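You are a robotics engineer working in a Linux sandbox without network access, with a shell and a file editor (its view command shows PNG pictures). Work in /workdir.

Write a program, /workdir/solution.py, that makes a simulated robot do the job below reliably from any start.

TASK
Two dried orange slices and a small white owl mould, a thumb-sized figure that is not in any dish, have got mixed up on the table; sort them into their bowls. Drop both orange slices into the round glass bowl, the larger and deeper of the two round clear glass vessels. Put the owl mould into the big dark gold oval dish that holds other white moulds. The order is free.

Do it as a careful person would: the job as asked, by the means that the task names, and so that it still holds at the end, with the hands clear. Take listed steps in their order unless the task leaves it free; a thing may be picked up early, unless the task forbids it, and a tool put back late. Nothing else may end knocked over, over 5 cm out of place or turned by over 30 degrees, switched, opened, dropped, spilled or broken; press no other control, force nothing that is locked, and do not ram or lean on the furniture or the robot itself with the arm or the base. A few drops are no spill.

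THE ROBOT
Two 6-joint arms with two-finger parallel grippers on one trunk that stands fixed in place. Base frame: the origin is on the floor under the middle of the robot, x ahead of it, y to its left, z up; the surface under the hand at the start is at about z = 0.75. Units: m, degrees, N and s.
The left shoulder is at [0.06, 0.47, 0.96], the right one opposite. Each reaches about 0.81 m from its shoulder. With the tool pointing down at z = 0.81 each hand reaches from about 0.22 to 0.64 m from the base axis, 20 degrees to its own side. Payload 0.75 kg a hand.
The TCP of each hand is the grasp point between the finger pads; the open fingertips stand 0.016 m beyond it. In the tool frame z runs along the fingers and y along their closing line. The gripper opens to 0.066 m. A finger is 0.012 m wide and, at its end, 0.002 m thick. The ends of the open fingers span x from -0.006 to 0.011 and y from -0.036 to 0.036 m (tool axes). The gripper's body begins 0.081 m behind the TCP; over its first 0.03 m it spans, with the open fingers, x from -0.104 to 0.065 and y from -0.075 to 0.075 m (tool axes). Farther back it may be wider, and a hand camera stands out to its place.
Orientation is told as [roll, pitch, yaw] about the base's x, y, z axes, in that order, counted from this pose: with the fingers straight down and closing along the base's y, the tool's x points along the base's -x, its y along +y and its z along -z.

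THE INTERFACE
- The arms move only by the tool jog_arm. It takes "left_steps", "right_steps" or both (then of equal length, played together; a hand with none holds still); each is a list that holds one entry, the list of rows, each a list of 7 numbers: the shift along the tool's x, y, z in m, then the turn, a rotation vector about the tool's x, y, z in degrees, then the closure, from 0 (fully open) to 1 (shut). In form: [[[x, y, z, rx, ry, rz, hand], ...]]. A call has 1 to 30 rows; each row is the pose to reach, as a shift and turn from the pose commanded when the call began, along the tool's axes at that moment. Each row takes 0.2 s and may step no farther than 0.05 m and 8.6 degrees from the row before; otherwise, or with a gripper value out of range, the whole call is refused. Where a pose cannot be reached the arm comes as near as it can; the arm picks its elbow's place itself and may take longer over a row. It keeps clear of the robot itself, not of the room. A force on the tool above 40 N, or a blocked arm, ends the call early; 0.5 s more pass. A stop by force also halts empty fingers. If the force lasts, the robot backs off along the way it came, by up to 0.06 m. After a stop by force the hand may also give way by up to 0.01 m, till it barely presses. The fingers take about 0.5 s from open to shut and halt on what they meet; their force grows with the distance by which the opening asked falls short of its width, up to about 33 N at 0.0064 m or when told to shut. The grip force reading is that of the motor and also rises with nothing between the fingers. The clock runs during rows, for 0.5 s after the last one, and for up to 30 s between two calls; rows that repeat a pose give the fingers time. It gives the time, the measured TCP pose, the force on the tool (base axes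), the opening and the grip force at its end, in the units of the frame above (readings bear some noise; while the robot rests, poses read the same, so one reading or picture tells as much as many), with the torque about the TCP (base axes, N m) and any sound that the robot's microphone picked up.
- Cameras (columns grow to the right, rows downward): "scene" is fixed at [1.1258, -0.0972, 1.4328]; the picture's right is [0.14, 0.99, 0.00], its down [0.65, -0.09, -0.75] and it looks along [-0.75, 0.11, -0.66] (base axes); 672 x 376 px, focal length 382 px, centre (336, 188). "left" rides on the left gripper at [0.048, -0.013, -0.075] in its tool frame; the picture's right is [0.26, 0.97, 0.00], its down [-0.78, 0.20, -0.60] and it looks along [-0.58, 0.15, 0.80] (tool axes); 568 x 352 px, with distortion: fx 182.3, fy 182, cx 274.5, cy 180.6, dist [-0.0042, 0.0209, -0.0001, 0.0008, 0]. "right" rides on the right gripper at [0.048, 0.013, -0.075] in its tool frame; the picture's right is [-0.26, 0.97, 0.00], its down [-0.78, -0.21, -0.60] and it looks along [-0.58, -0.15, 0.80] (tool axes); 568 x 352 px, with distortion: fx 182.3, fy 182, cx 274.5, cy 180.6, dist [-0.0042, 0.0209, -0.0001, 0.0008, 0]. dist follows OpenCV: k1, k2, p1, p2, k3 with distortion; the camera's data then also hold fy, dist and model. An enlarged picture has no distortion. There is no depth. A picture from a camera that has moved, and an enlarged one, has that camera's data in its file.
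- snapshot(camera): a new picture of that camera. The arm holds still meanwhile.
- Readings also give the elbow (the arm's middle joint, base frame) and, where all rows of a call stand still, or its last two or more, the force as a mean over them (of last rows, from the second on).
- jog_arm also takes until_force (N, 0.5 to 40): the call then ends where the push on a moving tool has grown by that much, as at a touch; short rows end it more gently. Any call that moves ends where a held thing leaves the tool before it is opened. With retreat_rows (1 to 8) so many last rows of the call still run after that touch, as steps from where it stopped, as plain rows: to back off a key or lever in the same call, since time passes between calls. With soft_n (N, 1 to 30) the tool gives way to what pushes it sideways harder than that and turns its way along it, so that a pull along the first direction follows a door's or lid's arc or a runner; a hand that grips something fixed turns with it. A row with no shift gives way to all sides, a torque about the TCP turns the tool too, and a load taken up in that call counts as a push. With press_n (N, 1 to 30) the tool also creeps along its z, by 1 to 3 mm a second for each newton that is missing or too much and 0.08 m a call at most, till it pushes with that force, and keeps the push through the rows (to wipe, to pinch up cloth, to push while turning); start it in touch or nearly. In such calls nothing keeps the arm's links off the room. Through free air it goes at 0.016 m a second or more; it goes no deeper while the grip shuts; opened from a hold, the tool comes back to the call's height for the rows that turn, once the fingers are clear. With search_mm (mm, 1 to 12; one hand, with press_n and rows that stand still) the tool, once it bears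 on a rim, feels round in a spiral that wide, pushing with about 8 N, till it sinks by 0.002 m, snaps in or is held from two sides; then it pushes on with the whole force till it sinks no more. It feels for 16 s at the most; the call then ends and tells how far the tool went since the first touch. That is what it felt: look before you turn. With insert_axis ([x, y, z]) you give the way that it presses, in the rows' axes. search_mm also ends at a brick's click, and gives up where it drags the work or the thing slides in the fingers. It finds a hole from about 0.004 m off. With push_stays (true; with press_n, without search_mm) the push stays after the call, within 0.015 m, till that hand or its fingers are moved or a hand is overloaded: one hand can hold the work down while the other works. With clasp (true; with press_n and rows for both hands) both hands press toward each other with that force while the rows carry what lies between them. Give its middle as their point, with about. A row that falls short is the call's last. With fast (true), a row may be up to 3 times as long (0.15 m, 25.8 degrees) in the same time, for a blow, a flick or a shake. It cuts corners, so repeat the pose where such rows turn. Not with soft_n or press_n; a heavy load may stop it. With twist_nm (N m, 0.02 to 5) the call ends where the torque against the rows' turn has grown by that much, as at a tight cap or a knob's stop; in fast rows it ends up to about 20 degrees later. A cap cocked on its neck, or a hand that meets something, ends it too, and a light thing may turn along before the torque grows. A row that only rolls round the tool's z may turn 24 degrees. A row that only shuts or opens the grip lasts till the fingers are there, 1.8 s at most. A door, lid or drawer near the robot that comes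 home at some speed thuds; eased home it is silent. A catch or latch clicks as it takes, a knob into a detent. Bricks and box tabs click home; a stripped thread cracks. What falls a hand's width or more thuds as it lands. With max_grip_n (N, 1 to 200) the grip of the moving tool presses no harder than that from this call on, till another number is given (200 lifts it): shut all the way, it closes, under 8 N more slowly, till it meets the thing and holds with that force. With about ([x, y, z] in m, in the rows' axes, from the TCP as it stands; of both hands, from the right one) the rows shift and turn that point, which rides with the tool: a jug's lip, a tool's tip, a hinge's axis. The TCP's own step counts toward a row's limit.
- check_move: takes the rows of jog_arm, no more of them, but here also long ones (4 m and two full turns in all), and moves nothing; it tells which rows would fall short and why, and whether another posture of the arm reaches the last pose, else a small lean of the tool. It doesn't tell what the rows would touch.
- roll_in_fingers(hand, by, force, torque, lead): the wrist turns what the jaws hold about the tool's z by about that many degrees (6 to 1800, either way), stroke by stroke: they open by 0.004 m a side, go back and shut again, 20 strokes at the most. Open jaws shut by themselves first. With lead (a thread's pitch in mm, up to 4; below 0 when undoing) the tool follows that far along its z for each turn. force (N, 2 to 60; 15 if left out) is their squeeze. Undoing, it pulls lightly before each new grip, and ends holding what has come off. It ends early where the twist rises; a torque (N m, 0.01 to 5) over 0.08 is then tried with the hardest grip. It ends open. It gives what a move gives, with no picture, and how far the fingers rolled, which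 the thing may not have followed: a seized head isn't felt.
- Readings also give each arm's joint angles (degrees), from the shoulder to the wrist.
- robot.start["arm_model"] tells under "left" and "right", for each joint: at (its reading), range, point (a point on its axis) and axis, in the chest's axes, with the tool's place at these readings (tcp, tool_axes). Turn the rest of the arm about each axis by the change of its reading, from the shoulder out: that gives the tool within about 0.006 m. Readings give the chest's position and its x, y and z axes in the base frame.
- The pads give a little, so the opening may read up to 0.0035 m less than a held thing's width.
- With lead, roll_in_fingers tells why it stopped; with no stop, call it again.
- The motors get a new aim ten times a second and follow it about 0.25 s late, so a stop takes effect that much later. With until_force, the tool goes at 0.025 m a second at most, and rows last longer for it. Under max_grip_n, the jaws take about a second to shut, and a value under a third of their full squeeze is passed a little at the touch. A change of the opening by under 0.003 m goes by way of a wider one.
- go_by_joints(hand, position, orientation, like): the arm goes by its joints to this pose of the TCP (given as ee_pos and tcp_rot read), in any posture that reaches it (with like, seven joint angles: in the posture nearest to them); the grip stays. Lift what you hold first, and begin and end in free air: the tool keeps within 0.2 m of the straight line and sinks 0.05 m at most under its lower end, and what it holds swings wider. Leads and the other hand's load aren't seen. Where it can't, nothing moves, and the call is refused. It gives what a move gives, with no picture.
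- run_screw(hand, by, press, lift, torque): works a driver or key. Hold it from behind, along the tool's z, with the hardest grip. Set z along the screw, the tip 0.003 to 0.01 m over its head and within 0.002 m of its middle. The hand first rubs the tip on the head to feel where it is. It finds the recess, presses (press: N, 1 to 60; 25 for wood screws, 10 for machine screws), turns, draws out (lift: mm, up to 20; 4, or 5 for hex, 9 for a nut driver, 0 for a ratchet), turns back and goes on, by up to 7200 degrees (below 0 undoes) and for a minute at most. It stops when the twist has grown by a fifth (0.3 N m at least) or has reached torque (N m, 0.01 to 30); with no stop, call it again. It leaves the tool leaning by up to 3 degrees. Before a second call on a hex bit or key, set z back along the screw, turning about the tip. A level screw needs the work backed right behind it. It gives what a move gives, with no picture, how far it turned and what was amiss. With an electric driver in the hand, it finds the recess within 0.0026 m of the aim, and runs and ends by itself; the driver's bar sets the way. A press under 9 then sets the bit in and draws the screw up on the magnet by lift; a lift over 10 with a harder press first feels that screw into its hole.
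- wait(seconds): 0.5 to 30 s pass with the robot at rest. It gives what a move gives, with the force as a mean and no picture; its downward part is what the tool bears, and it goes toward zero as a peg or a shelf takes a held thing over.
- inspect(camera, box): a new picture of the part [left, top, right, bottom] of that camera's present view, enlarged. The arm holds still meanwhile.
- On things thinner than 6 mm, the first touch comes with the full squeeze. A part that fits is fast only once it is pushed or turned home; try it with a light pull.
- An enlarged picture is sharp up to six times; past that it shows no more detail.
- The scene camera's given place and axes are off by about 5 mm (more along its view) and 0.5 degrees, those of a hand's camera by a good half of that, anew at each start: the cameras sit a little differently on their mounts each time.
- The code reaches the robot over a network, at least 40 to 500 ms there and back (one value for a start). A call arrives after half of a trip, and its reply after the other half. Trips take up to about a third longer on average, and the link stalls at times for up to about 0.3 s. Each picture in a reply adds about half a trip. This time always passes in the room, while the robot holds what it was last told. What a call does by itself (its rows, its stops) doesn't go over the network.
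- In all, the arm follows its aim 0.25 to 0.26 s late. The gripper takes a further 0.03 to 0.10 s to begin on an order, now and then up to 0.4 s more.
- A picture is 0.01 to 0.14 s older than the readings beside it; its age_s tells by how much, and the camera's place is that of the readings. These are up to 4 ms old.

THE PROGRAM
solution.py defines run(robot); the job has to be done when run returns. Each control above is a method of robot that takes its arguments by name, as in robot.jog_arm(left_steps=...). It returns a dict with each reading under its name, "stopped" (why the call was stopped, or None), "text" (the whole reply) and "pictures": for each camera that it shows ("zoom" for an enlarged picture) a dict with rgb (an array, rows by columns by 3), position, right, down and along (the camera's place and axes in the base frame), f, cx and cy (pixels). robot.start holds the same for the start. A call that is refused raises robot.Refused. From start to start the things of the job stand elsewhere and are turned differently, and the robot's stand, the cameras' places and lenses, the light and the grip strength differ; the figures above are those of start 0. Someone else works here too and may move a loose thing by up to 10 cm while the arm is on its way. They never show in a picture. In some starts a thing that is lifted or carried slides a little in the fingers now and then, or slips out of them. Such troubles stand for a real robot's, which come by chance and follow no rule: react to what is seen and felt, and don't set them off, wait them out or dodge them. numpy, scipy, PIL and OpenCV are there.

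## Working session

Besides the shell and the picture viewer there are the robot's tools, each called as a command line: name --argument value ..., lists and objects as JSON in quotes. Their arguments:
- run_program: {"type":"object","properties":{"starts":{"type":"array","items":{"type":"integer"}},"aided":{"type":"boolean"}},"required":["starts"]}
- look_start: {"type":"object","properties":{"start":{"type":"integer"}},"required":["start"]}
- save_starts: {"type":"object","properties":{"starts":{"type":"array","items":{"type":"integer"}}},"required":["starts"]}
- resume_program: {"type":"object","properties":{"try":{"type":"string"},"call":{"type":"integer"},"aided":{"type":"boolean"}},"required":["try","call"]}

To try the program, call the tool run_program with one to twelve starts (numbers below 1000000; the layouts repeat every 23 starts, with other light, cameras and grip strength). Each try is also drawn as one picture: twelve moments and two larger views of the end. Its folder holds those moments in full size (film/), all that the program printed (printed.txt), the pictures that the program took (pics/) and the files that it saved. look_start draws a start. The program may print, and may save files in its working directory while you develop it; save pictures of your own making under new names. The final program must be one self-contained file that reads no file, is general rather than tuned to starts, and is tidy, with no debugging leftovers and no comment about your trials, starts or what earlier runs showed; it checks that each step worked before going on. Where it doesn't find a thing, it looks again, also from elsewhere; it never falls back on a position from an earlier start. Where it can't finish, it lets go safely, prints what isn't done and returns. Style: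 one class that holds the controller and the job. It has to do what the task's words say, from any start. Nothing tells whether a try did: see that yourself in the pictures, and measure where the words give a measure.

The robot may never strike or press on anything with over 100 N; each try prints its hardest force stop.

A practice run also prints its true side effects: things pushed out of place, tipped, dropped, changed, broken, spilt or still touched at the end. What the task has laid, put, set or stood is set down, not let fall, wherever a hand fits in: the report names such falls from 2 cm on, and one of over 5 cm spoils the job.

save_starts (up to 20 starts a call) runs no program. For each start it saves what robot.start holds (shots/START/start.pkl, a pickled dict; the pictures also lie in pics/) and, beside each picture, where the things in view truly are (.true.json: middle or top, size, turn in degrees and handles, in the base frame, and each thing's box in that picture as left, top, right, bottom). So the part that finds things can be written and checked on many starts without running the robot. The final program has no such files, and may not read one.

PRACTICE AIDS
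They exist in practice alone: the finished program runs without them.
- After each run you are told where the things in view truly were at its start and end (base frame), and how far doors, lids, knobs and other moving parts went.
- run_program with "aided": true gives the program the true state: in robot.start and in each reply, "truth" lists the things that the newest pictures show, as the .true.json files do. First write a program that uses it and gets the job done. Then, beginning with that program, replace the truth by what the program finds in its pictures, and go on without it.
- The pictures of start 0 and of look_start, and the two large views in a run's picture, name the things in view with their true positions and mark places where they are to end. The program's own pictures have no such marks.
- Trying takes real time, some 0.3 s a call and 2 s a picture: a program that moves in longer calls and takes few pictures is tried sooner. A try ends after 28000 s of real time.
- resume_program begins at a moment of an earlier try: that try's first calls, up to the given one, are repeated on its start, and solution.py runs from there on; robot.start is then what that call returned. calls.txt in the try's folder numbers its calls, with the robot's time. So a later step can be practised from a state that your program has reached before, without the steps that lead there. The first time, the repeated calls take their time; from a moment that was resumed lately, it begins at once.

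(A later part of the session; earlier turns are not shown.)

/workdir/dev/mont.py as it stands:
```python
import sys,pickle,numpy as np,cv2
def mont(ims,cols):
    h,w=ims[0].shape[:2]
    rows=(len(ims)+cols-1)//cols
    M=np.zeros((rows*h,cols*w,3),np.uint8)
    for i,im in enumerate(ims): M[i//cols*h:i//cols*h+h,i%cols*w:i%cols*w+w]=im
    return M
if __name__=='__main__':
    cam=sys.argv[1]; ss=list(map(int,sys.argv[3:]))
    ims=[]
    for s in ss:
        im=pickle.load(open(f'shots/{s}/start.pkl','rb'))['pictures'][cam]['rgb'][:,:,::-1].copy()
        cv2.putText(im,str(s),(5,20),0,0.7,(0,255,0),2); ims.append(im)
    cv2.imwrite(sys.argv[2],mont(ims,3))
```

View /workdir/dev/m1.png

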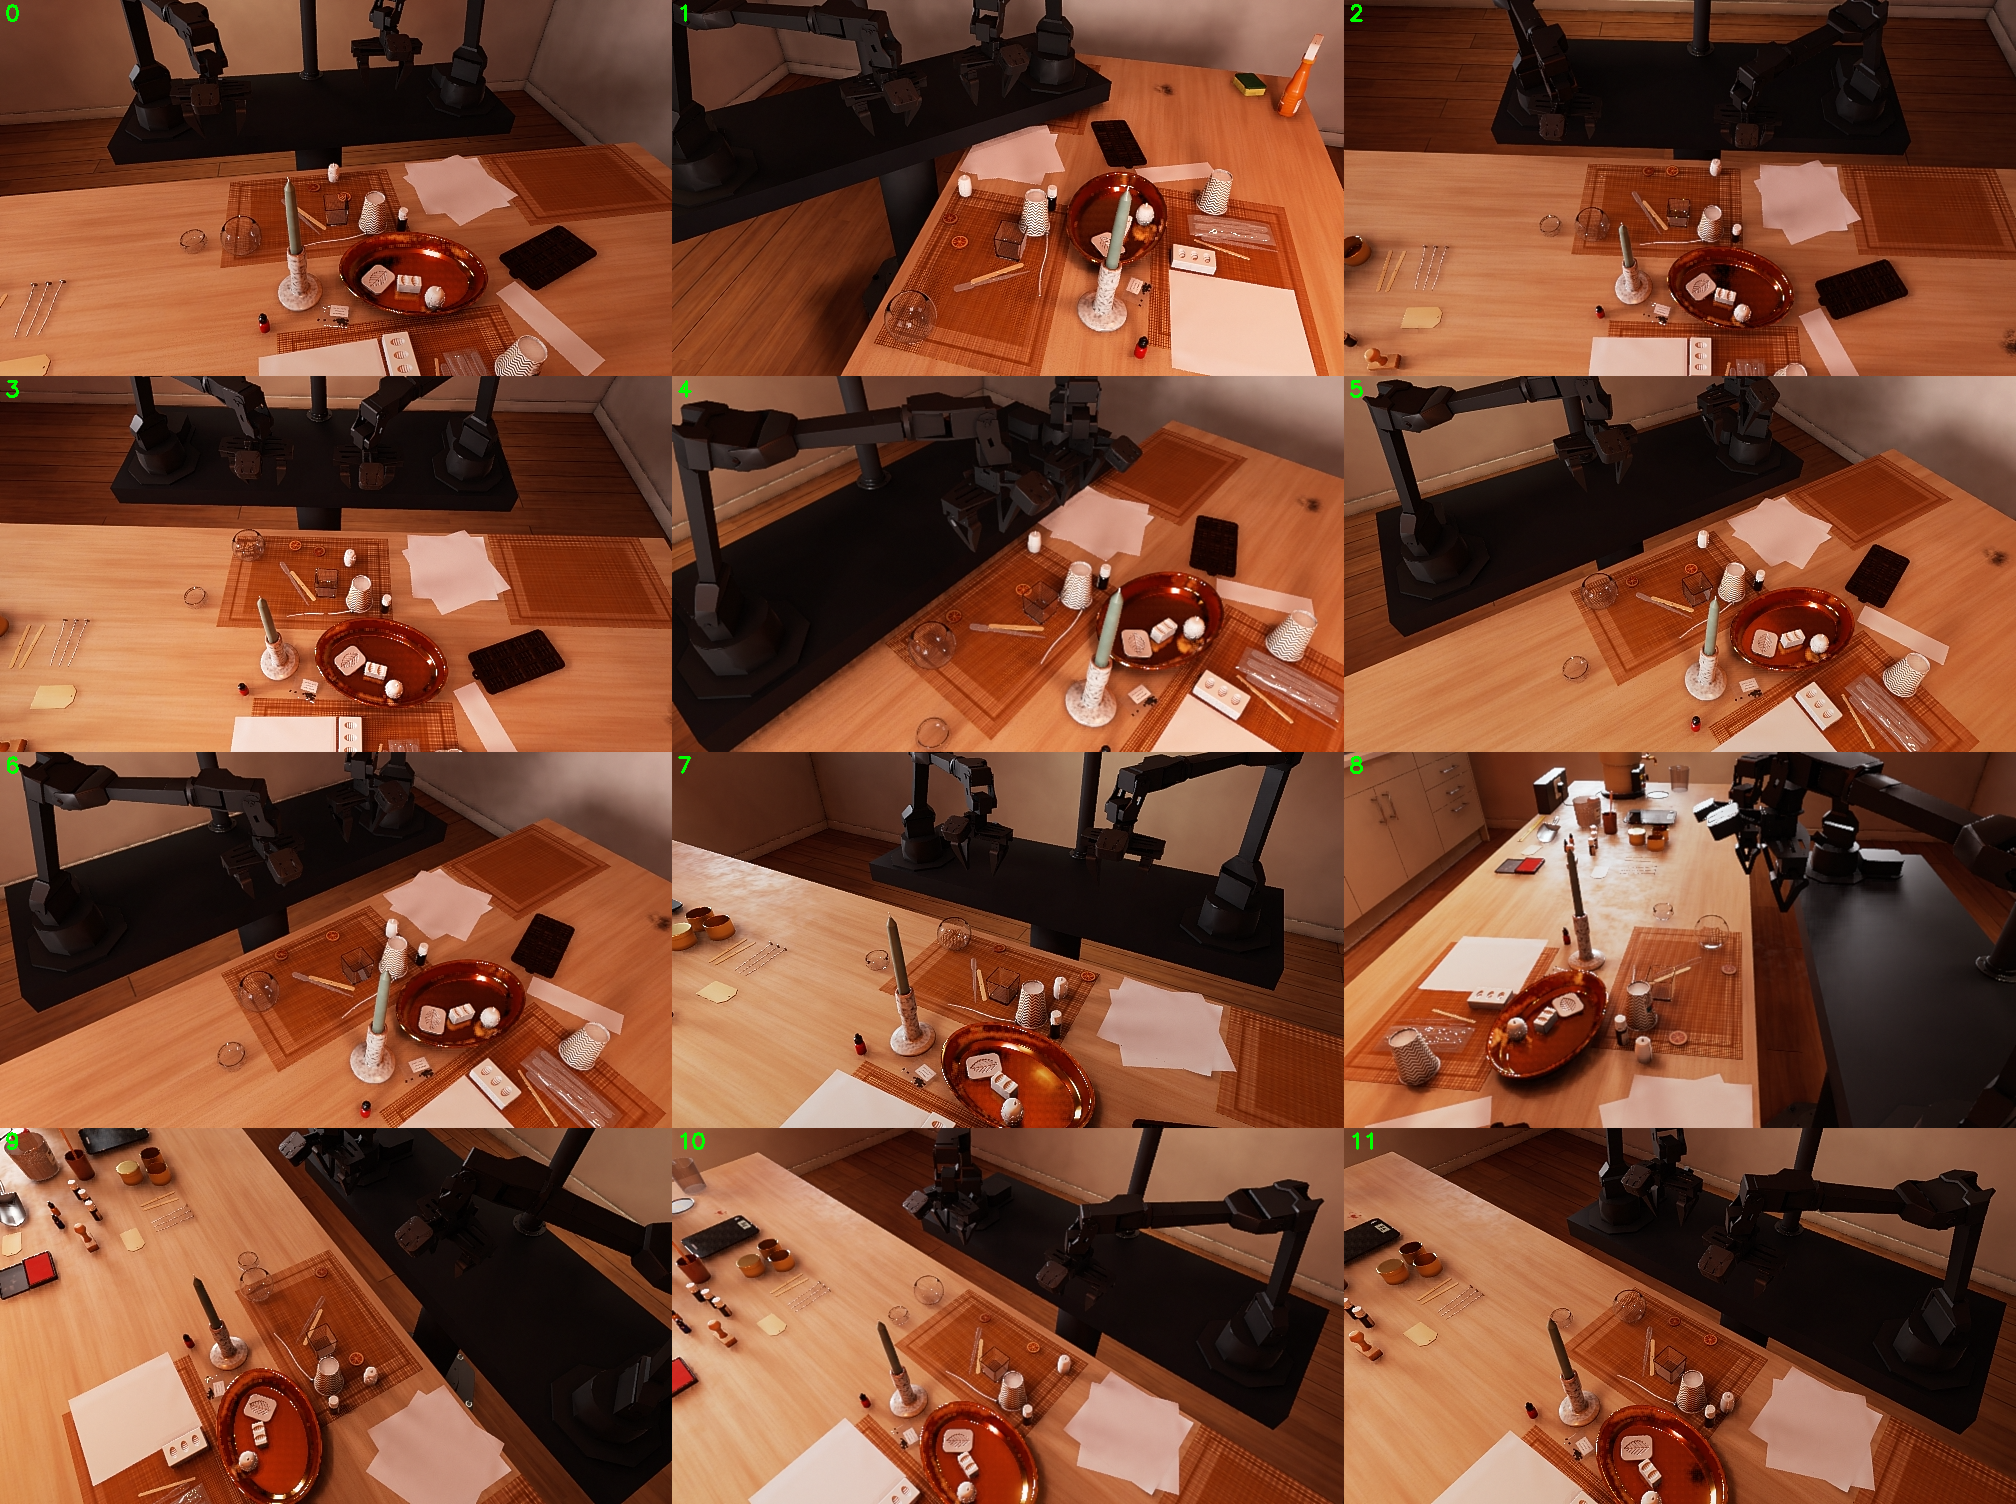

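View /workdir/dev/m2.png

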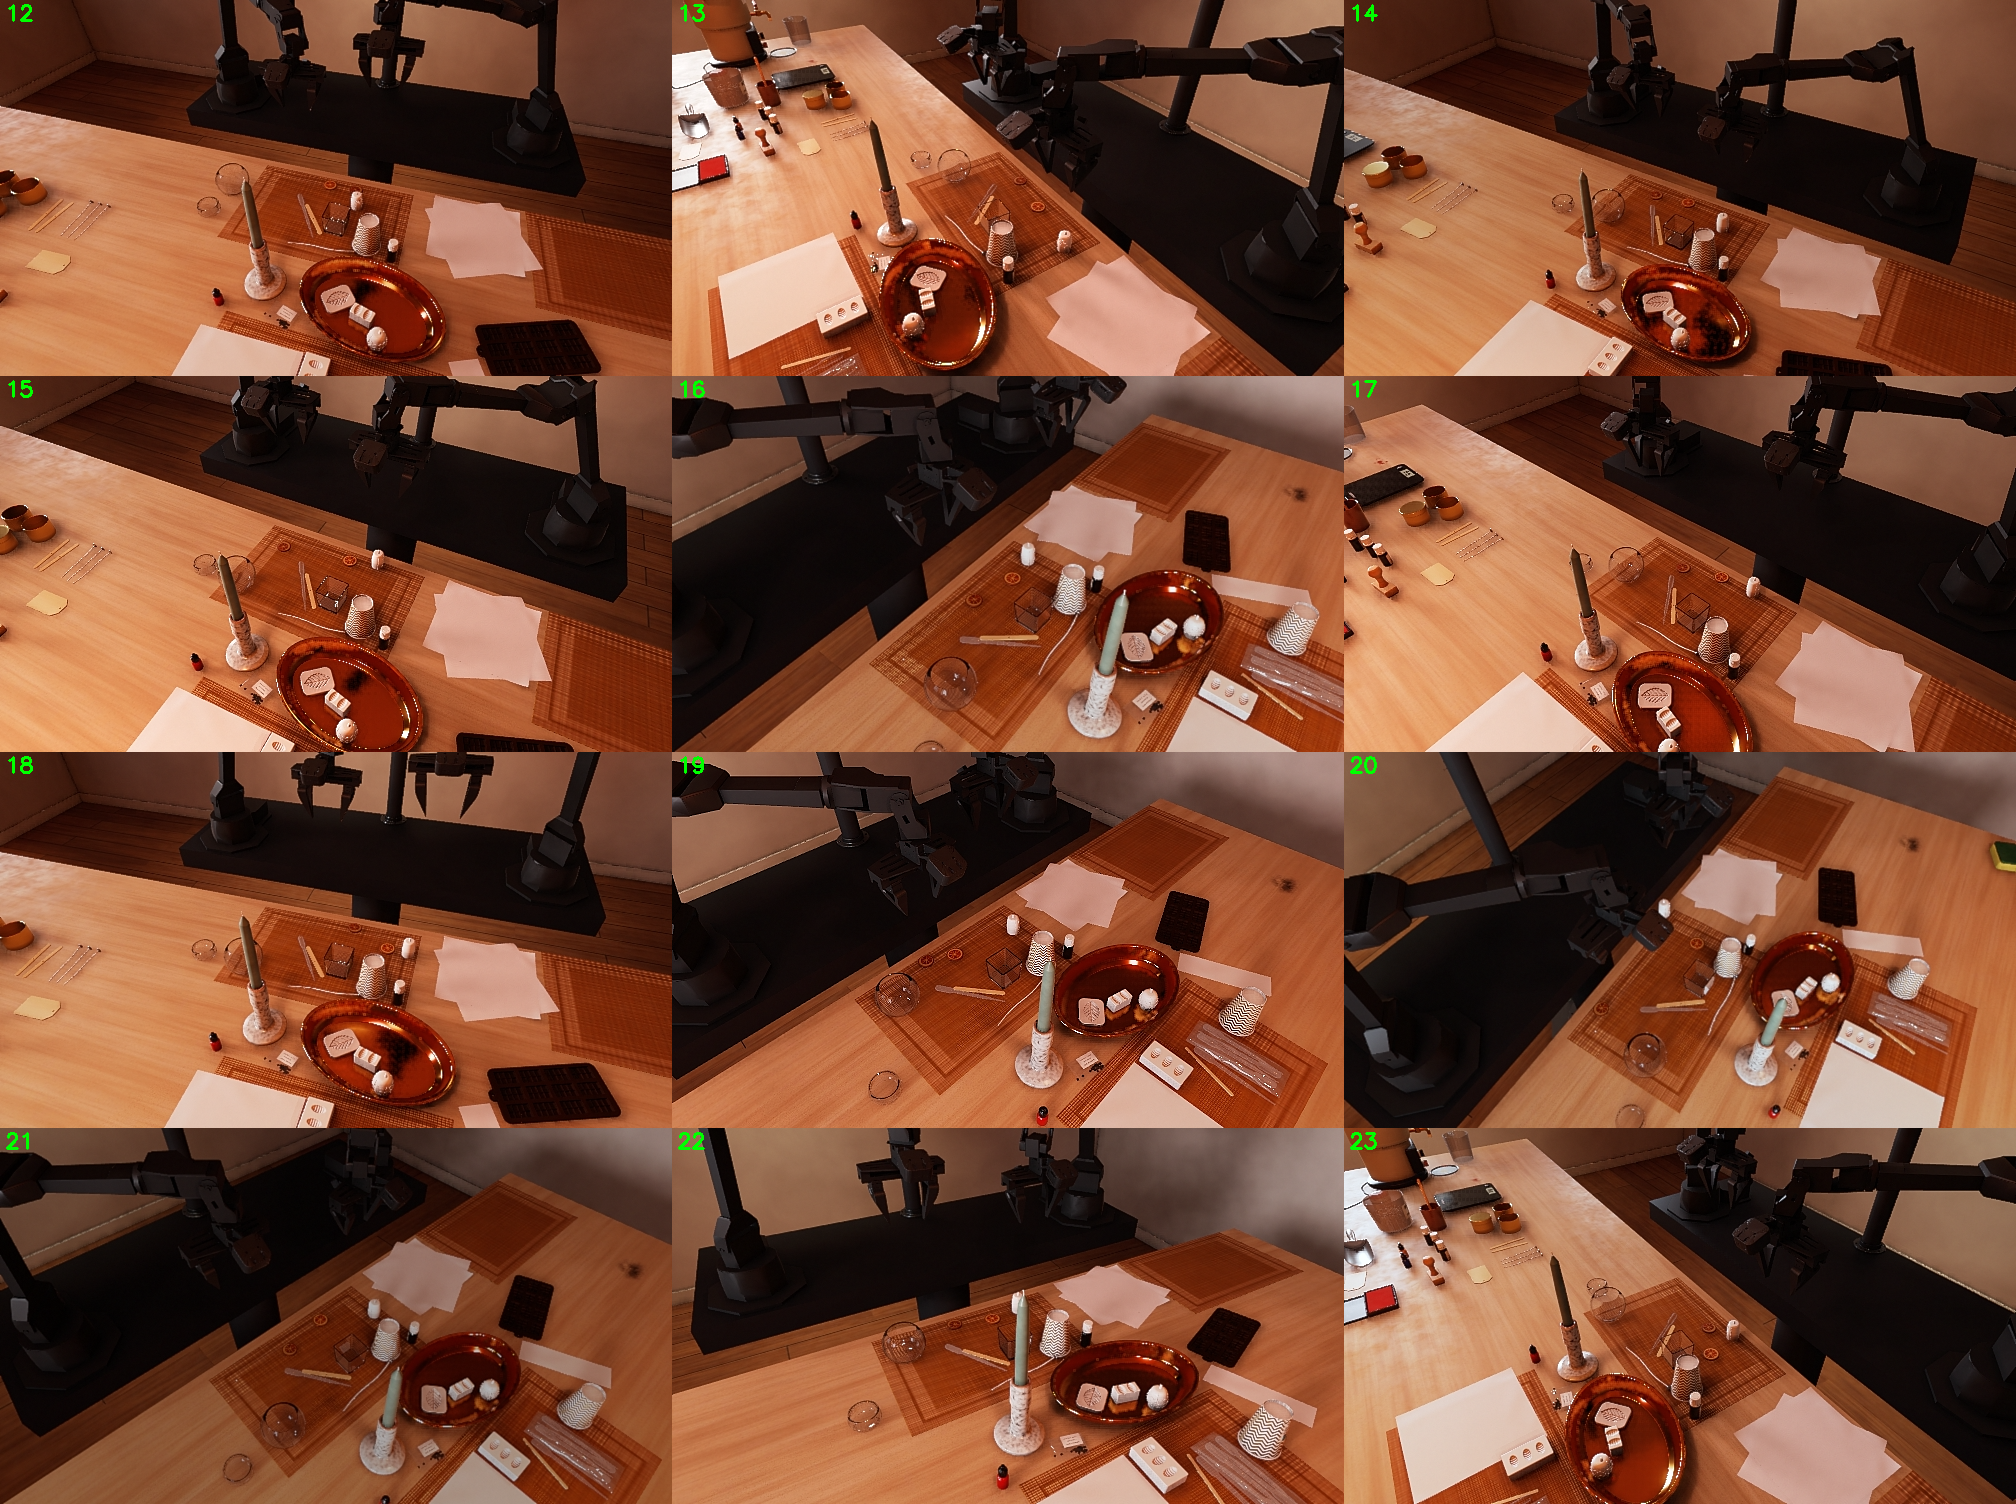

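```bash
cd /workdir; python3 - <<'E'
import json,glob,pickle,numpy as np
for s in range(40):
    T={}
    for c in ['scene','left','right']:
        for t in json.load(open(f'shots/{s}/pics/000_{c}.true.json'))['things']:
            k=(t['name'],tuple(t['centre']))
            if k not in T: T[k]=t
    st=pickle.load(open(f'shots/{s}/start.pkl','rb'))
    p=st['pictures']['scene']
    d=[t for k,t in T.items() if k[0]=='oval dish'][0]
    print(s,'cam',p['position'],p['f'],p['rgb'].shape[:2],'L',st['left_ee_pos'],st['left_tcp_rot'],'R',st['right_ee_pos'],st['right_tcp_rot'],st['pictures']['left']['f'],st['pictures']['left']['rgb'].shape[:2],d['centre'],d['yaw'])
names={}
for s in range(40):
    for c in ['scene','left','right']:
        for t in json.load(open(f'shots/{s}/pics/000_{c}.true.json'))['things']:
            names.setdefault(t['name'],set()).add(tuple(t.get('size',[])))
for k,v in names.items(): print(k,v)
E
```

```text
0 cam [ 1.1258 -0.0972  1.4328] 381.5 (376, 672) L [0.3285, 0.1334, 1.041] [0.5, 0.4, 0.0] R [0.4212, -0.2391, 1.0086] [-0.5, 0.6, 0.0] 182.3 (352, 568) [0.667, 0.134, 0.77] -100.0
1 cam [ 1.1267 -0.3171  1.5165] 482.8 (376, 672) L [0.3348, 0.1147, 1.0086] [0.5, 0.5, -0.1] R [0.3374, -0.1055, 1.0082] [-0.7, 0.3, 0.1] 182.3 (352, 568) [0.589, 0.283, 0.77] -55.0
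2 cam [ 1.1192 -0.013   1.9039] 491.9 (376, 672) L [0.3383, 0.105, 1.0087] [0.6, 0.3, 0.0] R [0.3862, -0.2872, 1.0665] [-0.3, 0.4, 0.0] 182.3 (352, 568) [0.617, 0.084, 0.77] -100.0
3 cam [0.9973 0.0846 1.6373] 383.9 (376, 672) L [0.3264, 0.1371, 1.0089] [0.5, 0.5, 0.0] R [0.3395, -0.0979, 1.0351] [-0.5, 0.5, -0.1] 182.3 (352, 568) [0.667, 0.184, 0.77] -100.0
4 cam [ 0.7309 -0.5098  1.5108] 455.2 (376, 672) L [0.34, 0.0998, 1.0086] [0.6, 0.4, -0.1] R [0.3321, -0.1225, 1.0362] [-0.5, 0.5, 0.1] 182.3 (352, 568) [0.567, 0.134, 0.77] -100.0
5 cam [ 0.9074 -0.298   1.5769] 396.1 (376, 672) L [0.296, 0.1944, 1.1175] [0.5, 0.3, -0.1] R [0.27, -0.1044, 1.0884] [-0.5, 0.4, 0.0] 182.3 (352, 568) [0.617, 0.184, 0.77] -100.0
6 cam [ 0.9349 -0.3217  1.5262] 404.0 (376, 672) L [0.3226, 0.1467, 1.0438] [0.6, 0.5, -0.1] R [0.3421, -0.0898, 1.0085] [-0.6, 0.3, 0.0] 182.3 (352, 568) [0.667, 0.184, 0.77] -100.0
7 cam [1.1114 0.4076 1.432 ] 428.1 (376, 672) L [0.3402, 0.2437, 1.0346] [0.5, 0.5, -0.1] R [0.3466, -0.072, 1.0083] [-0.6, 0.4, 0.0] 182.3 (352, 568) [0.667, 0.184, 0.77] -100.0
8 cam [0.3806 0.8203 1.4233] 449.6 (376, 672) L [0.3011, 0.187, 1.0912] [0.4, 0.4, -0.1] R [0.3366, -0.1104, 1.0085] [-0.7, 0.3, 0.0] 182.3 (352, 568) [0.717, 0.184, 0.77] -100.0
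9 cam [0.6847 0.4441 1.6502] 411.2 (376, 672) L [0.2644, 0.1186, 1.0841] [0.5, 0.4, -0.1] R [0.3082, -0.1746, 1.0739] [-0.5, 0.4, 0.0] 182.3 (352, 568) [0.667, 0.134, 0.77] -100.0
10 cam [0.8629 0.3865 1.5881] 381.8 (376, 672) L [0.3304, 0.1276, 1.0078] [0.6, 0.4, 0.0] R [0.3649, -0.2048, 1.0431] [-0.5, 0.5, 0.2] 182.3 (352, 568) [0.667, 0.134, 0.77] -100.0
11 cam [0.8645 0.3636 1.5741] 402.0 (376, 672) L [0.3359, 0.1131, 1.0505] [0.6, 0.3, 0.0] R [0.2673, -0.1131, 1.0819] [-0.6, 0.3, -0.1] 182.3 (352, 568) [0.617, 0.134, 0.77] -100.0
12 cam [1.0762 0.1738 1.467 ] 369.4 (376, 672) L [0.2828, 0.0656, 1.0771] [0.6, 0.3, 0.1] R [0.3228, -0.145, 1.0078] [-0.6, 0.4, 0.1] 182.3 (352, 568) [0.667, 0.134, 0.77] -100.0
13 cam [0.7518 0.6071 1.429 ] 404.1 (376, 672) L [0.3783, 0.1799, 1.0088] [0.5, 0.4, -0.1] R [0.3267, -0.1371, 1.0445] [-0.6, 0.5, 0.0] 182.3 (352, 568) [0.617, 0.134, 0.77] -100.0
14 cam [1.2428 0.4895 1.6478] 516.5 (376, 672) L [0.3418, 0.0905, 1.0084] [0.6, 0.5, -0.1] R [0.3224, -0.1465, 1.0459] [-0.5, 0.3, 0.2] 182.3 (352, 568) [0.617, 0.134, 0.77] -100.0
15 cam [1.0078 0.2588 1.53  ] 407.3 (376, 672) L [0.3484, 0.0654, 1.0387] [0.6, 0.4, 0.0] R [0.3086, -0.1746, 1.0731] [-0.5, 0.3, 0.0] 182.3 (352, 568) [0.667, 0.134, 0.77] -100.0
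16 cam [ 0.802  -0.5239  1.4947] 472.5 (376, 672) L [0.3599, 0.2139, 1.0467] [0.5, 0.4, 0.0] R [0.3346, -0.1147, 1.0087] [-0.6, 0.5, 0.2] 182.3 (352, 568) [0.667, 0.134, 0.77] -100.0
17 cam [0.9619 0.3794 1.5082] 421.1 (376, 672) L [0.2731, 0.0987, 1.058] [0.6, 0.3, -0.1] R [0.3542, -0.2224, 1.0355] [-0.5, 0.5, 0.0] 182.3 (352, 568) [0.667, 0.134, 0.77] -100.0
18 cam [1.0967 0.1909 1.4556] 401.6 (376, 672) L [0.3085, 0.1747, 1.1173] [0.5, 0.4, 0.0] R [0.2749, -0.0916, 1.058] [-0.5, 0.4, 0.0] 182.3 (352, 568) [0.667, 0.134, 0.77] -100.0
19 cam [ 0.855  -0.4259  1.5107] 429.1 (376, 672) L [0.2755, 0.0915, 1.0644] [0.7, 0.3, 0.0] R [0.3294, -0.1287, 1.0095] [-0.5, 0.5, 0.1] 182.3 (352, 568) [0.617, 0.134, 0.77] -100.0
20 cam [ 0.642  -0.4573  1.6365] 411.5 (376, 672) L [0.2697, 0.1083, 1.0796] [0.6, 0.3, 0.0] R [0.3181, -0.1561, 1.0371] [-0.5, 0.4, 0.0] 182.3 (352, 568) [0.617, 0.134, 0.77] -100.0
21 cam [ 0.8576 -0.3947  1.5685] 416.5 (376, 672) L [0.328, 0.1345, 1.0092] [0.6, 0.4, 0.0] R [0.3159, -0.1601, 1.042] [-0.6, 0.4, 0.1] 182.3 (352, 568) [0.667, 0.134, 0.77] -100.0
22 cam [ 1.0806 -0.3546  1.3769] 423.9 (376, 672) L [0.336, 0.112, 1.008] [0.7, 0.5, 0.0] R [0.3165, -0.1581, 1.0549] [-0.4, 0.3, 0.1] 182.3 (352, 568) [0.667, 0.134, 0.77] -100.0
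23 cam [0.83   0.564  1.4656] 414.8 (376, 672) L [0.3234, 0.1451, 1.0094] [0.5, 0.4, 0.0] R [0.2706, -0.1047, 1.0677] [-0.6, 0.2, 0.0] 182.3 (352, 568) [0.667, 0.134, 0.77] -100.0
24 cam [ 0.9824 -0.3368  1.6286] 445.1 (376, 672) L [0.268, 0.111, 1.0636] [0.6, 0.4, 0.0] R [0.3237, -0.143, 1.0087] [-0.6, 0.4, 0.1] 182.3 (352, 568) [0.589, 0.283, 0.77] -55.0
25 cam [1.4977 0.1427 2.0899] 516.5 (376, 672) L [0.3394, 0.1021, 1.032] [0.6, 0.5, -0.1] R [0.2883, -0.2063, 1.1074] [-0.4, 0.1, -0.1] 182.3 (352, 568) [0.617, 0.084, 0.77] -100.0
26 cam [0.8713 0.6798 1.4147] 428.8 (376, 672) L [0.3754, 0.1836, 1.0087] [0.4, 0.6, 0.0] R [0.3261, -0.1368, 1.0402] [-0.4, 0.4, 0.0] 182.3 (352, 568) [0.667, 0.184, 0.77] -100.0
27 cam [ 0.97   -0.5391  1.8235] 516.5 (376, 672) L [0.316, 0.1601, 1.0383] [0.5, 0.4, -0.1] R [0.2691, -0.1069, 1.0854] [-0.5, 0.3, 0.1] 182.3 (352, 568) [0.567, 0.134, 0.77] -100.0
28 cam [ 0.8109 -0.5474  1.4386] 478.5 (376, 672) L [0.2953, 0.196, 1.1233] [0.4, 0.3, -0.1] R [0.3355, -0.1122, 1.035] [-0.5, 0.5, 0.1] 182.3 (352, 568) [0.617, 0.184, 0.77] -100.0
29 cam [ 1.1195 -0.0808  1.4336] 384.6 (376, 672) L [0.3593, 0.2148, 1.049] [0.5, 0.6, -0.1] R [0.2775, -0.0835, 1.0624] [-0.6, 0.3, 0.0] 182.3 (352, 568) [0.667, 0.184, 0.77] -100.0
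30 cam [ 1.069  -0.2115  1.5172] 402.5 (376, 672) L [0.3115, 0.1692, 1.0501] [0.5, 0.4, -0.1] R [0.3459, -0.0754, 1.0082] [-0.6, 0.3, 0.0] 182.3 (352, 568) [0.667, 0.184, 0.77] -100.0
31 cam [ 0.8142 -0.4066  1.6247] 460.9 (376, 672) L [0.2983, 0.1908, 1.104] [0.4, 0.4, -0.1] R [0.3484, -0.063, 1.0076] [-0.6, 0.5, 0.1] 182.3 (352, 568) [0.717, 0.184, 0.77] -100.0
32 cam [ 0.9474 -0.6038  1.8659] 516.5 (376, 672) L [0.3261, 0.1375, 1.049] [0.4, 0.4, -0.1] R [0.3273, -0.1352, 1.0089] [-0.6, 0.4, 0.1] 182.3 (352, 568) [0.667, 0.134, 0.77] -100.0
33 cam [1.1063 0.5684 1.7843] 516.5 (376, 672) L [0.3422, 0.0928, 1.0071] [0.7, 0.5, 0.0] R [0.3593, -0.2143, 1.0576] [-0.5, 0.5, 0.1] 182.3 (352, 568) [0.667, 0.134, 0.77] -100.0
34 cam [ 0.8454 -0.2033  1.6383] 383.6 (376, 672) L [0.3109, 0.1703, 1.0829] [0.6, 0.3, 0.0] R [0.2709, -0.1052, 1.0654] [-0.6, 0.2, -0.1] 182.3 (352, 568) [0.617, 0.134, 0.77] -100.0
35 cam [ 0.9682 -0.351   1.5296] 406.6 (376, 672) L [0.3378, 0.108, 1.0274] [0.6, 0.4, -0.1] R [0.3054, -0.1789, 1.0732] [-0.5, 0.4, 0.0] 182.3 (352, 568) [0.667, 0.134, 0.77] -100.0
36 cam [1.0512 0.0996 1.4687] 397.8 (376, 672) L [0.3399, 0.101, 1.0078] [0.6, 0.4, -0.1] R [0.2731, -0.0984, 1.0729] [-0.6, 0.3, 0.1] 182.3 (352, 568) [0.617, 0.134, 0.77] -100.0
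37 cam [0.8836 0.4641 1.4793] 430.4 (376, 672) L [0.332, 0.122, 1.0459] [0.5, 0.5, -0.1] R [0.3702, -0.1949, 1.0092] [-0.6, 0.5, 0.1] 182.3 (352, 568) [0.617, 0.134, 0.77] -100.0
38 cam [ 0.8222 -0.3483  1.6228] 398.1 (376, 672) L [0.2792, 0.0807, 1.0799] [0.6, 0.3, -0.1] R [0.2907, -0.2025, 1.1231] [-0.5, 0.2, 0.0] 182.3 (352, 568) [0.667, 0.134, 0.77] -100.0
39 cam [ 1.0836 -0.1212  1.4811] 374.5 (376, 672) L [0.266, 0.1159, 1.0761] [0.6, 0.2, 0.0] R [0.3402, -0.0956, 1.0079] [-0.6, 0.5, 0.1] 182.3 (352, 568) [0.667, 0.134, 0.77] -100.0
owl mould {(0.03, 0.03, 0.056)}
oval dish {(0.309, 0.213, 0.04)}
dried orange slice {(0.041, 0.041, 0.004), (0.038, 0.038, 0.004)}
round glass bowl {(0.092, 0.092, 0.072)}
tealight glass {(0.061, 0.059, 0.028)}
taper candle {(0.021, 0.021, 0.199)}
pipette {(0.158, 0.012, 0.013)}
paper cup {(0.067, 0.067, 0.089)}
fragrance bottle cap {(0.021, 0.021, 0.018)}
wooden wick holder {(0.116, 0.01, 0.002)}
place mat {(0.45, 0.3, 0.001)}
square glass {(0.059, 0.059, 0.058)}
fragrance bottle {(0.024, 0.024, 0.058)}
candlestick {(0.093, 0.093, 0.137)}
paper towel {()}
long candle wick {(0.165, 0.012, 0.012)}
leaf mould {(0.065, 0.055, 0.008)}
```

```bash
cd /workdir; cat > solution.py <<'E'
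import numpy as np, pickle, time
from scipy.spatial.transform import Rotation as Rot
def run(robot):
    s=robot.start
    print([m for m in dir(robot) if not m.startswith('_')])
    log=[]
    def show(r):
        log.append(r)
        print({k:v for k,v in r.items() if k not in('pictures','text','truth','arm_model')}, {c:{a:(b if a!='rgb' else b.shape) for a,b in p.items()} for c,p in r.get('pictures',{}).items()})
        print(r['text'][-300:])
    show(robot.inspect(camera='scene',box=[280,150,392,213]))
    show(robot.inspect(camera='scene',box=[170,190,282,280]))
    show(robot.inspect(camera='scene',box=[170,150,506,338]))
    show(robot.inspect(camera='left',box=[140,0,282,120]))
    show(robot.inspect(camera='right',box=[200,90,342,190]))
    show(robot.snapshot(camera='left'))
    show(robot.jog_arm(left_steps=[[[0,0,0.02,0,0,0,0],[0,0,0.04,0,0,0,0]]]))
    show(robot.check_move(left_steps=[[[-0.4,0,0.15,0,0,0,0]]]))
    show(robot.jog_arm(left_steps=[[[0,0,0.0,0,0,0,1]]]))
    show(robot.jog_arm(left_steps=[[[0,0,0.0,0,0,0,0.5]]],right_steps=[[[0,0,0.0,0,0,0,0.3]]]))
    show(robot.wait(seconds=0.5))
    pickle.dump(log,open('log.pkl','wb'))
E
```

```text
(no output)
```

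run_program --starts '[0]' --aided true

```text
start 0: the program ran to its end; ended at 6 s after 11 calls; force stops 0; side effects: none; picture: runs/003_start0/film.png
truly, at the start (base frame, m): owl mould middle [0.305, 0.016, 0.779], turned -7.0 degrees; oval dish middle [0.667, 0.134, 0.77], turned -100.0 degrees; dried orange slice middle [0.385, 0.033, 0.753], turned -4.0 degrees; round glass bowl middle [0.523, -0.226, 0.787], turned 76.0 degrees; dried orange slice middle [0.334, -0.043, 0.753], turned 176.0 degrees; tealight glass middle [0.503, -0.34, 0.764], turned -90.0 degrees; taper candle middle [0.663, -0.103, 0.962], turned -90.0 degrees; pipette middle [0.444, -0.088, 0.758], turned 33.0 degrees; paper cup middle [0.492, 0.089, 0.796], turned 108.0 degrees; fragrance bottle cap middle [0.517, 0.154, 0.806], turned -98.0 degrees; wooden wick holder middle [0.448, -0.065, 0.752], turned 38.0 degrees; place mat middle [0.427, -0.051, 0.751], turned -90.0 degrees; square glass middle [0.46, 0.0, 0.78], turned -93.0 degrees; fragrance bottle middle [0.517, 0.154, 0.78], turned -98.0 degrees; candlestick middle [0.663, -0.103, 0.818], turned -60.0 degrees; paper towel middle [0.371, 0.344, 0.751], its own corners [[0.262, 0.233, 0.754], [0.478, 0.231, 0.753], [0.48, 0.456, 0.757], [0.264, 0.458, 0.754]], 100% lying open
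truly, at the end (base frame, m): owl mould middle [0.305, 0.016, 0.779], turned -7.0 degrees; oval dish middle [0.667, 0.134, 0.77], turned -100.0 degrees; dried orange slice middle [0.385, 0.033, 0.753], turned -4.0 degrees; round glass bowl middle [0.523, -0.226, 0.787], turned 76.0 degrees; dried orange slice middle [0.334, -0.043, 0.753], turned 176.0 degrees; paper cup middle [0.492, 0.089, 0.796], turned 108.0 degrees; fragrance bottle cap middle [0.517, 0.154, 0.806], turned -98.0 degrees; tealight glass middle [0.503, -0.34, 0.764], turned -90.0 degrees; taper candle middle [0.663, -0.103, 0.962], turned -90.0 degrees; pipette middle [0.444, -0.088, 0.758], turned 33.0 degrees; square glass middle [0.46, 0.0, 0.78], turned -93.0 degrees; fragrance bottle middle [0.517, 0.154, 0.78], turned -98.0 degrees; wooden wick holder middle [0.448, -0.065, 0.752], turned 38.0 degrees; place mat middle [0.427, -0.051, 0.751], turned -90.0 degrees; paper towel middle [0.371, 0.344, 0.751], its own corners [[0.262, 0.233, 0.754], [0.478, 0.231, 0.753], [0.48, 0.456, 0.757], [0.264, 0.458, 0.754]], 100% lying open; paper towel middle [0.381, 0.355, 0.75], its own corners [[0.321, 0.212, 0.75], [0.527, 0.302, 0.75], [0.441, 0.499, 0.752], [0.235, 0.409, 0.748]], 100% lying open
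hest axes: [[1.0, 0.0, 0.0], [0.0, 1.0, 0.0], [0.0, 0.0, 1.0]]
{'stopped': None, 'time_s': 5.0, 'left_ee_pos': [0.3284, 0.1337, 1.0039], 'left_tcp_rot': [0.2, 0.1, 0.0], 'left_ft_force': [-0.8, 0.7, 0.5], 'left_mean force': [0.47, -0.66, 0.56], 'left_torque': [0.16, 0.05, -0.02], 'left_gripper_width': 0.0328, 'left_gripper_force': 0.1, 'left_joint angles': [51.4, 14.5, 0.0, 81.6, 0.0, 84.1, 51.3], 'left_elbow': [0.1424, 0.3649, 1.2345], 'right_ee_pos': [0.4213, -0.2393, 1.0082], 'right_tcp_rot': [-0.4, 0.6, 0.0], 'right_ft_force': [3.1, 2.6, 2.1], 'right_mean force': [3.22, 1.89, 1.86], 'right_torque': [-0.16, 0.16, 0.01], 'right_gripper_width': 0.0461, 'right_gripper_force': 0.0, 'right_joint angles': [32.6, 14.4, 0.0, 80.8, 0.0, 85.5, 32.6], 'right_elbow': [0.1722, -0.3988, 1.2343], "left joints allow a turn about the tool's z of": [220.0, -120.0], "right joints allow a turn about the tool's z of": [140.0, -200.0], 'chest position': [-0.0001, -0.0001, 0.9601], 'chest axes': [[1.0, 0.0, 0.0], [0.0, 1.0, 0.0], [0.0, 0.0, 1.0]]} {}
0, 80.8, 0.0, 85.5, 32.6]
right_elbow: [0.1722, -0.3988, 1.2343]
left joints allow a turn about the tool's z of: [220.0, -120.0]
right joints allow a turn about the tool's z of: [140.0, -200.0]
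chest position: [-0.0001, -0.0001, 0.9601]
chest axes: [[1.0, 0.0, 0.0], [0.0, 1.0, 0.0], [0.0, 0.0, 1.0]]
{'stopped': None, 'time_s': 6.1, 'left_ee_pos': [0.3284, 0.1336, 1.0039], 'left_tcp_rot': [0.2, 0.1, 0.0], 'left_ft_force': [0.1, -0.8, 0.1], 'left_mean force': [-0.02, -0.19, -0.05], 'left_torque': [0.12, 0.09, -0.01], 'left_gripper_width': 0.0328, 'left_gripper_force': 0.1, 'left_joint angles': [51.4, 14.5, 0.0, 81.6, 0.0, 84.1, 51.3], 'left_elbow': [0.1424, 0.3649, 1.2345], 'right_ee_pos': [0.4212, -0.2392, 1.0081], 'right_tcp_rot': [-0.4, 0.6, 0.0], 'right_ft_force': [3.4, 2.1, 1.3], 'right_mean force': [3.14, 1.68, 1.66], 'right_torque': [-0.16, 0.15, 0.02], 'right_gripper_width': 0.0461, 'right_gripper_force': 0.1, 'right_joint angles': [32.6, 14.4, 0.0, 80.9, 0.0, 85.5, 32.6], 'right_elbow': [0.1722, -0.3988, 1.2343], 'chest position': [-0.0001, -0.0001, 0.9601], 'chest axes': [[1.0, 0.0, 0.0], [0.0, 1.0, 0.0], [0.0, 0.0, 1.0]]} {}
 1.66]
right_torque: [-0.16, 0.15, 0.02]
right_gripper_width: 0.0461
right_gripper_force: 0.1
right_joint angles: [32.6, 14.4, 0.0, 80.9, 0.0, 85.5, 32.6]
right_elbow: [0.1722, -0.3988, 1.2343]
chest position: [-0.0001, -0.0001, 0.9601]
chest axes: [[1.0, 0.0, 0.0], [0.0, 1.0, 0.0], [0.0, 0.0, 1.0]]
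```

```bash
cd /workdir; ls -R runs/003_start0 | head -60; cat runs/003_start0/calls.txt; cut -c1-1800 runs/003_start0/printed.txt | head -60
```

```text
runs/003_start0:
calls.txt
film
film.png
log.pkl
pics
printed.txt
solution.py

runs/003_start0/film:
00_0s.png
01_0s.png
02_0s.png
03_5s.png
04_5s.png
05_5s.png
06_5s.png
07_5s.png
08_5s.png
09_6s.png
10_6s.png
11_6s.png

runs/003_start0/pics:
000_left.json
000_left.png
000_right.json
000_right.png
000_scene.json
000_scene.png
001_zoom.json
001_zoom.png
002_zoom.json
002_zoom.png
003_zoom.json
003_zoom.png
004_zoom.json
004_zoom.png
005_zoom.json
005_zoom.png
006_left.json
006_left.png
1 0.1 s inspect
2 0.3 s inspect
3 0.5 s inspect
4 0.7 s inspect
5 0.9 s inspect
6 1.1 s snapshot
7 2.2 s jog_arm
8 2.3 s check_move
9 3.5 s jog_arm
10 5.0 s jog_arm
11 6.1 s wait
['Refused', 'start']
{'stopped': None, '5.97 times; it has an f, cx and cy of its own': ''} {'zoom': {'position': array([ 1.1258, -0.0972,  1.4328]), 'right': array([0.1441, 0.9896, 0.    ]), 'down': array([ 0.6491, -0.0945, -0.7548]), 'along': array([-0.7469,  0.1087, -0.656 ]), 'f': 2277.2, 'cx': 336.0, 'cy': 226.8, 'age_s': 0.043, 'rgb': (376, 672, 3)}}
5.97 times; it has an f, cx and cy of its own
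{'stopped': None, '4.18 times; it has an f, cx and cy of its own': ''} {'zoom': {'position': array([ 1.1258, -0.0972,  1.4328]), 'right': array([0.1441, 0.9896, 0.    ]), 'down': array([ 0.6491, -0.0945, -0.7548]), 'along': array([-0.7469,  0.1087, -0.656 ]), 'f': 1594.0, 'cx': 795.6, 'cy': -8.4, 'age_s': 0.033, 'rgb': (376, 672, 3)}}
4.18 times; it has an f, cx and cy of its own
{'stopped': None, '2.00 times; it has an f, cx and cy of its own': ''} {'zoom': {'position': array([ 1.1258, -0.0972,  1.4328]), 'right': array([0.1441, 0.9896, 0.    ]), 'down': array([ 0.6491, -0.0945, -0.7548]), 'along': array([-0.7469,  0.1087, -0.656 ]), 'f': 763.1, 'cx': 332.0, 'cy': 76.0, 'age_s': 0.023, 'rgb': (376, 672, 3)}}
2.00 times; it has an f, cx and cy of its own
{'stopped': None, '2.98 times; it has an f, cx and cy of its own': ''} {'zoom': {'position': array([0.2813, 0.1194, 1.1148]), 'right': array([-0.2552,  0.9668,  0.0102]), 'down': array([0.7798, 0.1996, 0.5933]), 'along': array([ 0.5716,  0.1593, -0.8049]), 'f': 543.4, 'cx': 472.4, 'cy': 530.9, 'age_s': 0.04, 'rgb': (351, 568, 3)}}
2.98 times; it has an f, cx and cy of its own
{'stopped': None, '3.50 times; it has an f, cx and cy of its own': ''} {'zoom': {'position': array([ 0.3736, -0.2262,  1.0833]), 'right': array([ 0.256 ,  0.9666, -0.0096]), 'down': array([ 0.7818, -0.2011,  0.5902]), 'along': array([ 0.5685, -0.1586, -0.8073]), 'f': 638.6, 'cx': 296.3, 'cy': 317.8, 'age_s': 0.036, 'rgb': (351, 568, 3)}}
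3.50 times; it has an f, cx and cy of its own
{'stopped': None, 'taken': ''} {'left': {'position': array([0.2813, 0.1194, 1.1148]), 'right': array([-0.2552,  0.9668,  0.0103]), 'down': array([0.7799, 0.1995, 0.5932]), 'along': array([ 0.5715,  0.1594, -0.805 ]), 'f': 182.3, 'cx': 274.5, 'cy': 180.6, 'fy': 182.0, 'dist': array([-0.0042,  0.0209, -0.0001,  0.0008,  0.    ]), 'model': 'radial', 'age_s': 0.04, 'rgb': (352, 568, 3)}}
taken
{'stopped': None, 'time_s': 2.2, 'left_ee_pos': [0.3287, 0.1332, 1.0053], 'left_tcp_rot': [0.1, 0.1, 0.0], 'left_ft_force': [5.8, -6.8, 7.3], 'left_torque': [0.29, 0.21, -0.02], 'left_gripper_width': 0.0662, 'left_gripper_force': 0.0, 'left_joint angles': [51.4, 14.5, 0.0, 81.3, 0.0, 84.3, 51.3], 'left_elbow': [0.1424, 0.3649, 1.2345], 'right_ee_pos': [0.4213, -0.2391, 1.0084], 'right_tcp_rot': [-0.4, 0.6, 0.0], 'right_ft_force': [4.3, 3.1, 3.0], 'right_torque': [-0.25, 0.25, -0.04], 'right_gripper_width': 0.066, 'right_gripper_force': 0.0, 'right_joint angles': [32.6, 14.5, 0.0, 80.8, 0.0, 85.5, 32.6], 'right_elbow': [0.1722, -0.3988, 1.2343], "left joints allow a turn about the tool's z of": [220.0, -120.0], 'chest position': [-0.0001, -0.0001, 0.9601], 'chest axes': [[1.0, 0.0, 0.0], [0.0, 1.0, 0.0], [0.0, 0.0, 1.0]]} {}
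.066
right_gripper_force: 0.0
right_joint angles: [32.6, 14.5, 0.0, 80.8, 0.0, 85.5, 32.6]
right_elbow: [0.1722, -0.3988, 1.2343]
left joints allow a turn about the tool's z of: [220.0, -120.0]
chest position: [-0.0001, -0.0001, 0.9601]
chest axes: [[1.0, 0.0, 0.0], [0.0, 1.0, 0.0], [0.0, 0.0, 1.0]]
{'stopped': None, 'left hand would fall short': 'row 1 (row 1: the arm is stretched; short by 0.204 m and 0.0 degrees; no clear posture reaches the last pose from here)'} {}
left hand would fall short: row 1 (row 1: the arm is stretched; short by 0.204 m and 0.0 degrees; no clear posture reaches the last pose from here)
{'stopped': None, 'time_s': 3.5, 'left_ee_pos': [0.3283, 0.1337, 1.0039], 'left_tcp_rot': [0.2, 0.1, 0.0], 'left_ft_force': [1.2, -3.3, 3.2], 'left_mean force': [4.09, -4.8, 5.01], 'left_torque': [0.02, -0.01, 0.0], 'left_gripper_width': 0.0, 'left_gripper_force': 23.8, 'left_joint angles': [51.4, 14.5, 0.0, 81.6, 0.0, 84.2, 51.3], 'left_elbow': [0.1424, 0.3649, 1.2345], 'right_ee_pos': [0.4213, -0.2392, 1.0083], 'right_tcp_rot': [-0.4, 0.6, 0.0], 'right_ft_force': [3.5, 3.1, 2.9], 'right_mean force': [3.9, 3.29, 3.27], 'right_torque': [-0.21, 0.26, -0.03], 'right_gripper_width': 0.066, 'right_gripper_force': 0.1, 'right_joint angles': [32.6, 14.5, 0.0, 80.8, 0.0, 85.5, 32.6], 'right_elbow': [0.1722, -0.3988, 1.2343], "left joints allow a turn about the tool's z of": [220.0, -120.0], 'chest position': [-0.0001, -0.0001, 0.9601], 'chest axes': [[1.0, 0.0, 0.0], [0.0, 1.0, 0.0], [0.0, 0.0, 1.0]]} {}
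.066
right_gripper_force: 0.1
right_joint angles: [32.6, 14.5, 0.0, 80.8, 0.0, 85.5, 32.6]
right_elbow: [0.1722, -0.3988, 1.2343]
left joints allow a turn about the tool's z of: [220.0, -120.0]
chest position: [-0.0001, -0.0001, 0.9601]
chest axes: [[1.0, 0.0, 0.0], [0.0, 1.0, 0.0], [0.0, 0.0, 1.0]]
{'stopped': None, 'time_s': 5.0, 'left_ee_pos': [0.3284, 0.1337, 1.0039], 'left_tcp_rot': [0.2, 0.1, 0.0], 'left_ft_force': [-0.8, 0.7, 0.5], 'left_mean force': [0.47, -0.66, 0.56], 'left_torque': [0.16, 0.05, -0.02], 'left_gripper_width': 0.0328, 'left_gripper_force': 0.1, 'left_joint angles': [51.4, 14.5, 0.0, 81.6, 0.0, 84.1, 51.3], 'left_elbow': [0.1424, 0.3649, 1.2345], 'right_ee_pos': [0.4213, -0.2393, 1.0082], 'right_tcp_rot': [-0.4, 0.6, 0.0], 'right_ft_force': [3.1, 2.6, 2.1], 'right_mean force': [3.22, 1.89, 1.86], 'right_torque': [-0.16, 0.16, 0.01], 'right_gripper_width': 0.0461, 'right_gripper_force': 0.0, 'right_joint angles': [32.6, 14.4, 0.0, 80.8, 0.0, 85.5, 32.6], 'right_elbow': [0.1722, -0.3988, 1.2343], "left joints allow a turn about the tool's z of": [220.0, -120.0], "right joints allow a turn about the tool's z of": [140.0, -200.0], 'chest position': [-0.0001, -0.0001, 0.9601], 'chest axes': [[1.0, 0.0, 0.0], [0.0, 1.0, 0.0], [0.0, 0.0, 1.0]]} {}
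0, 80.8, 0.0, 85.5, 32.6]
right_elbow: [0.1722, -0.3988, 1.2343]
left joints allow a turn about the tool's z of: [220.0, -120.0]
right joints allow a turn about the tool's z of: [140.0, -200.0]
chest position: [-0.0001, -0.0001, 0.9601]
chest axes: [[1.0, 0.0, 0.0], [0.0, 1.0, 0.0], [0.0, 0.0, 1.0]]
{'stopped': None, 'time_s': 6.1, 'left_ee_pos': [0.3284, 0.1336, 1.0039], 'left_tcp_rot': [0.2, 0.1, 0.0], 'left_ft_force': [0.1, -0.8, 0.1], 'left_mean force': [-0.02, -0.19, -0.05], 'left_torque': [0.12, 0.09, -0.01], 'left_gripper_width': 0.0328, 'left_gripper_force': 0.1, 'left_joint angles': [51.4, 14.5, 0.0, 81.6, 0.0, 84.1, 51.3], 'left_elbow': [0.1424, 0.3649, 1.2345], 'right_ee_pos': [0.4212, -0.2392, 1.0081], 'right_tcp_rot': [-0.4, 0.6, 0.0], 'right_ft_force': [3.4, 2.1, 1.3], 'right_mean force': [3.14, 1.68, 1.66], 'right_torque': [-0.16, 0.15, 0.02], 'right_gripper_width': 0.0461, 'right_gripper_force': 0.1, 'right_joint angles': [32.6, 14.4, 0.0, 80.9, 0.0, 85.5, 32.6], 'right_elbow': [0.1722, -0.3988, 1.2343], 'chest position': [-0.0001, -0.0001, 0.9601], 'chest axes': [[1.0, 0.0, 0.0], [0.0, 1.0, 0.0], [0.0, 0.0, 1.0]]} {}
 1.66]
right_torque: [-0.16, 0.15, 0.02]
right_gripper_width: 0.0461
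right_gripper_force: 0.1
right_joint angles: [32.6, 14.4, 0.0, 80.9, 0.0, 85.5, 32.6]
right_elbow: [0.1722, -0.3988, 1.2343]
chest position: [-0.0001, -0.0001, 0.9601]
chest axes: [[1.0, 0.0, 0.0], [0.0, 1.0, 0.0], [0.0, 0.0, 1.0]]
```

```bash
cd /workdir; python3 - <<'E'
import cv2,sys
sys.path.insert(0,'dev')
from mont import mont
ims=[cv2.resize(cv2.imread(f'runs/003_start0/pics/{n}.png'),(672,376)) for n in['001_zoom','002_zoom','003_zoom','004_zoom','005_zoom','006_left']]
cv2.imwrite('dev/a.png',mont(ims,2))
E
```

```text
(no output)
```

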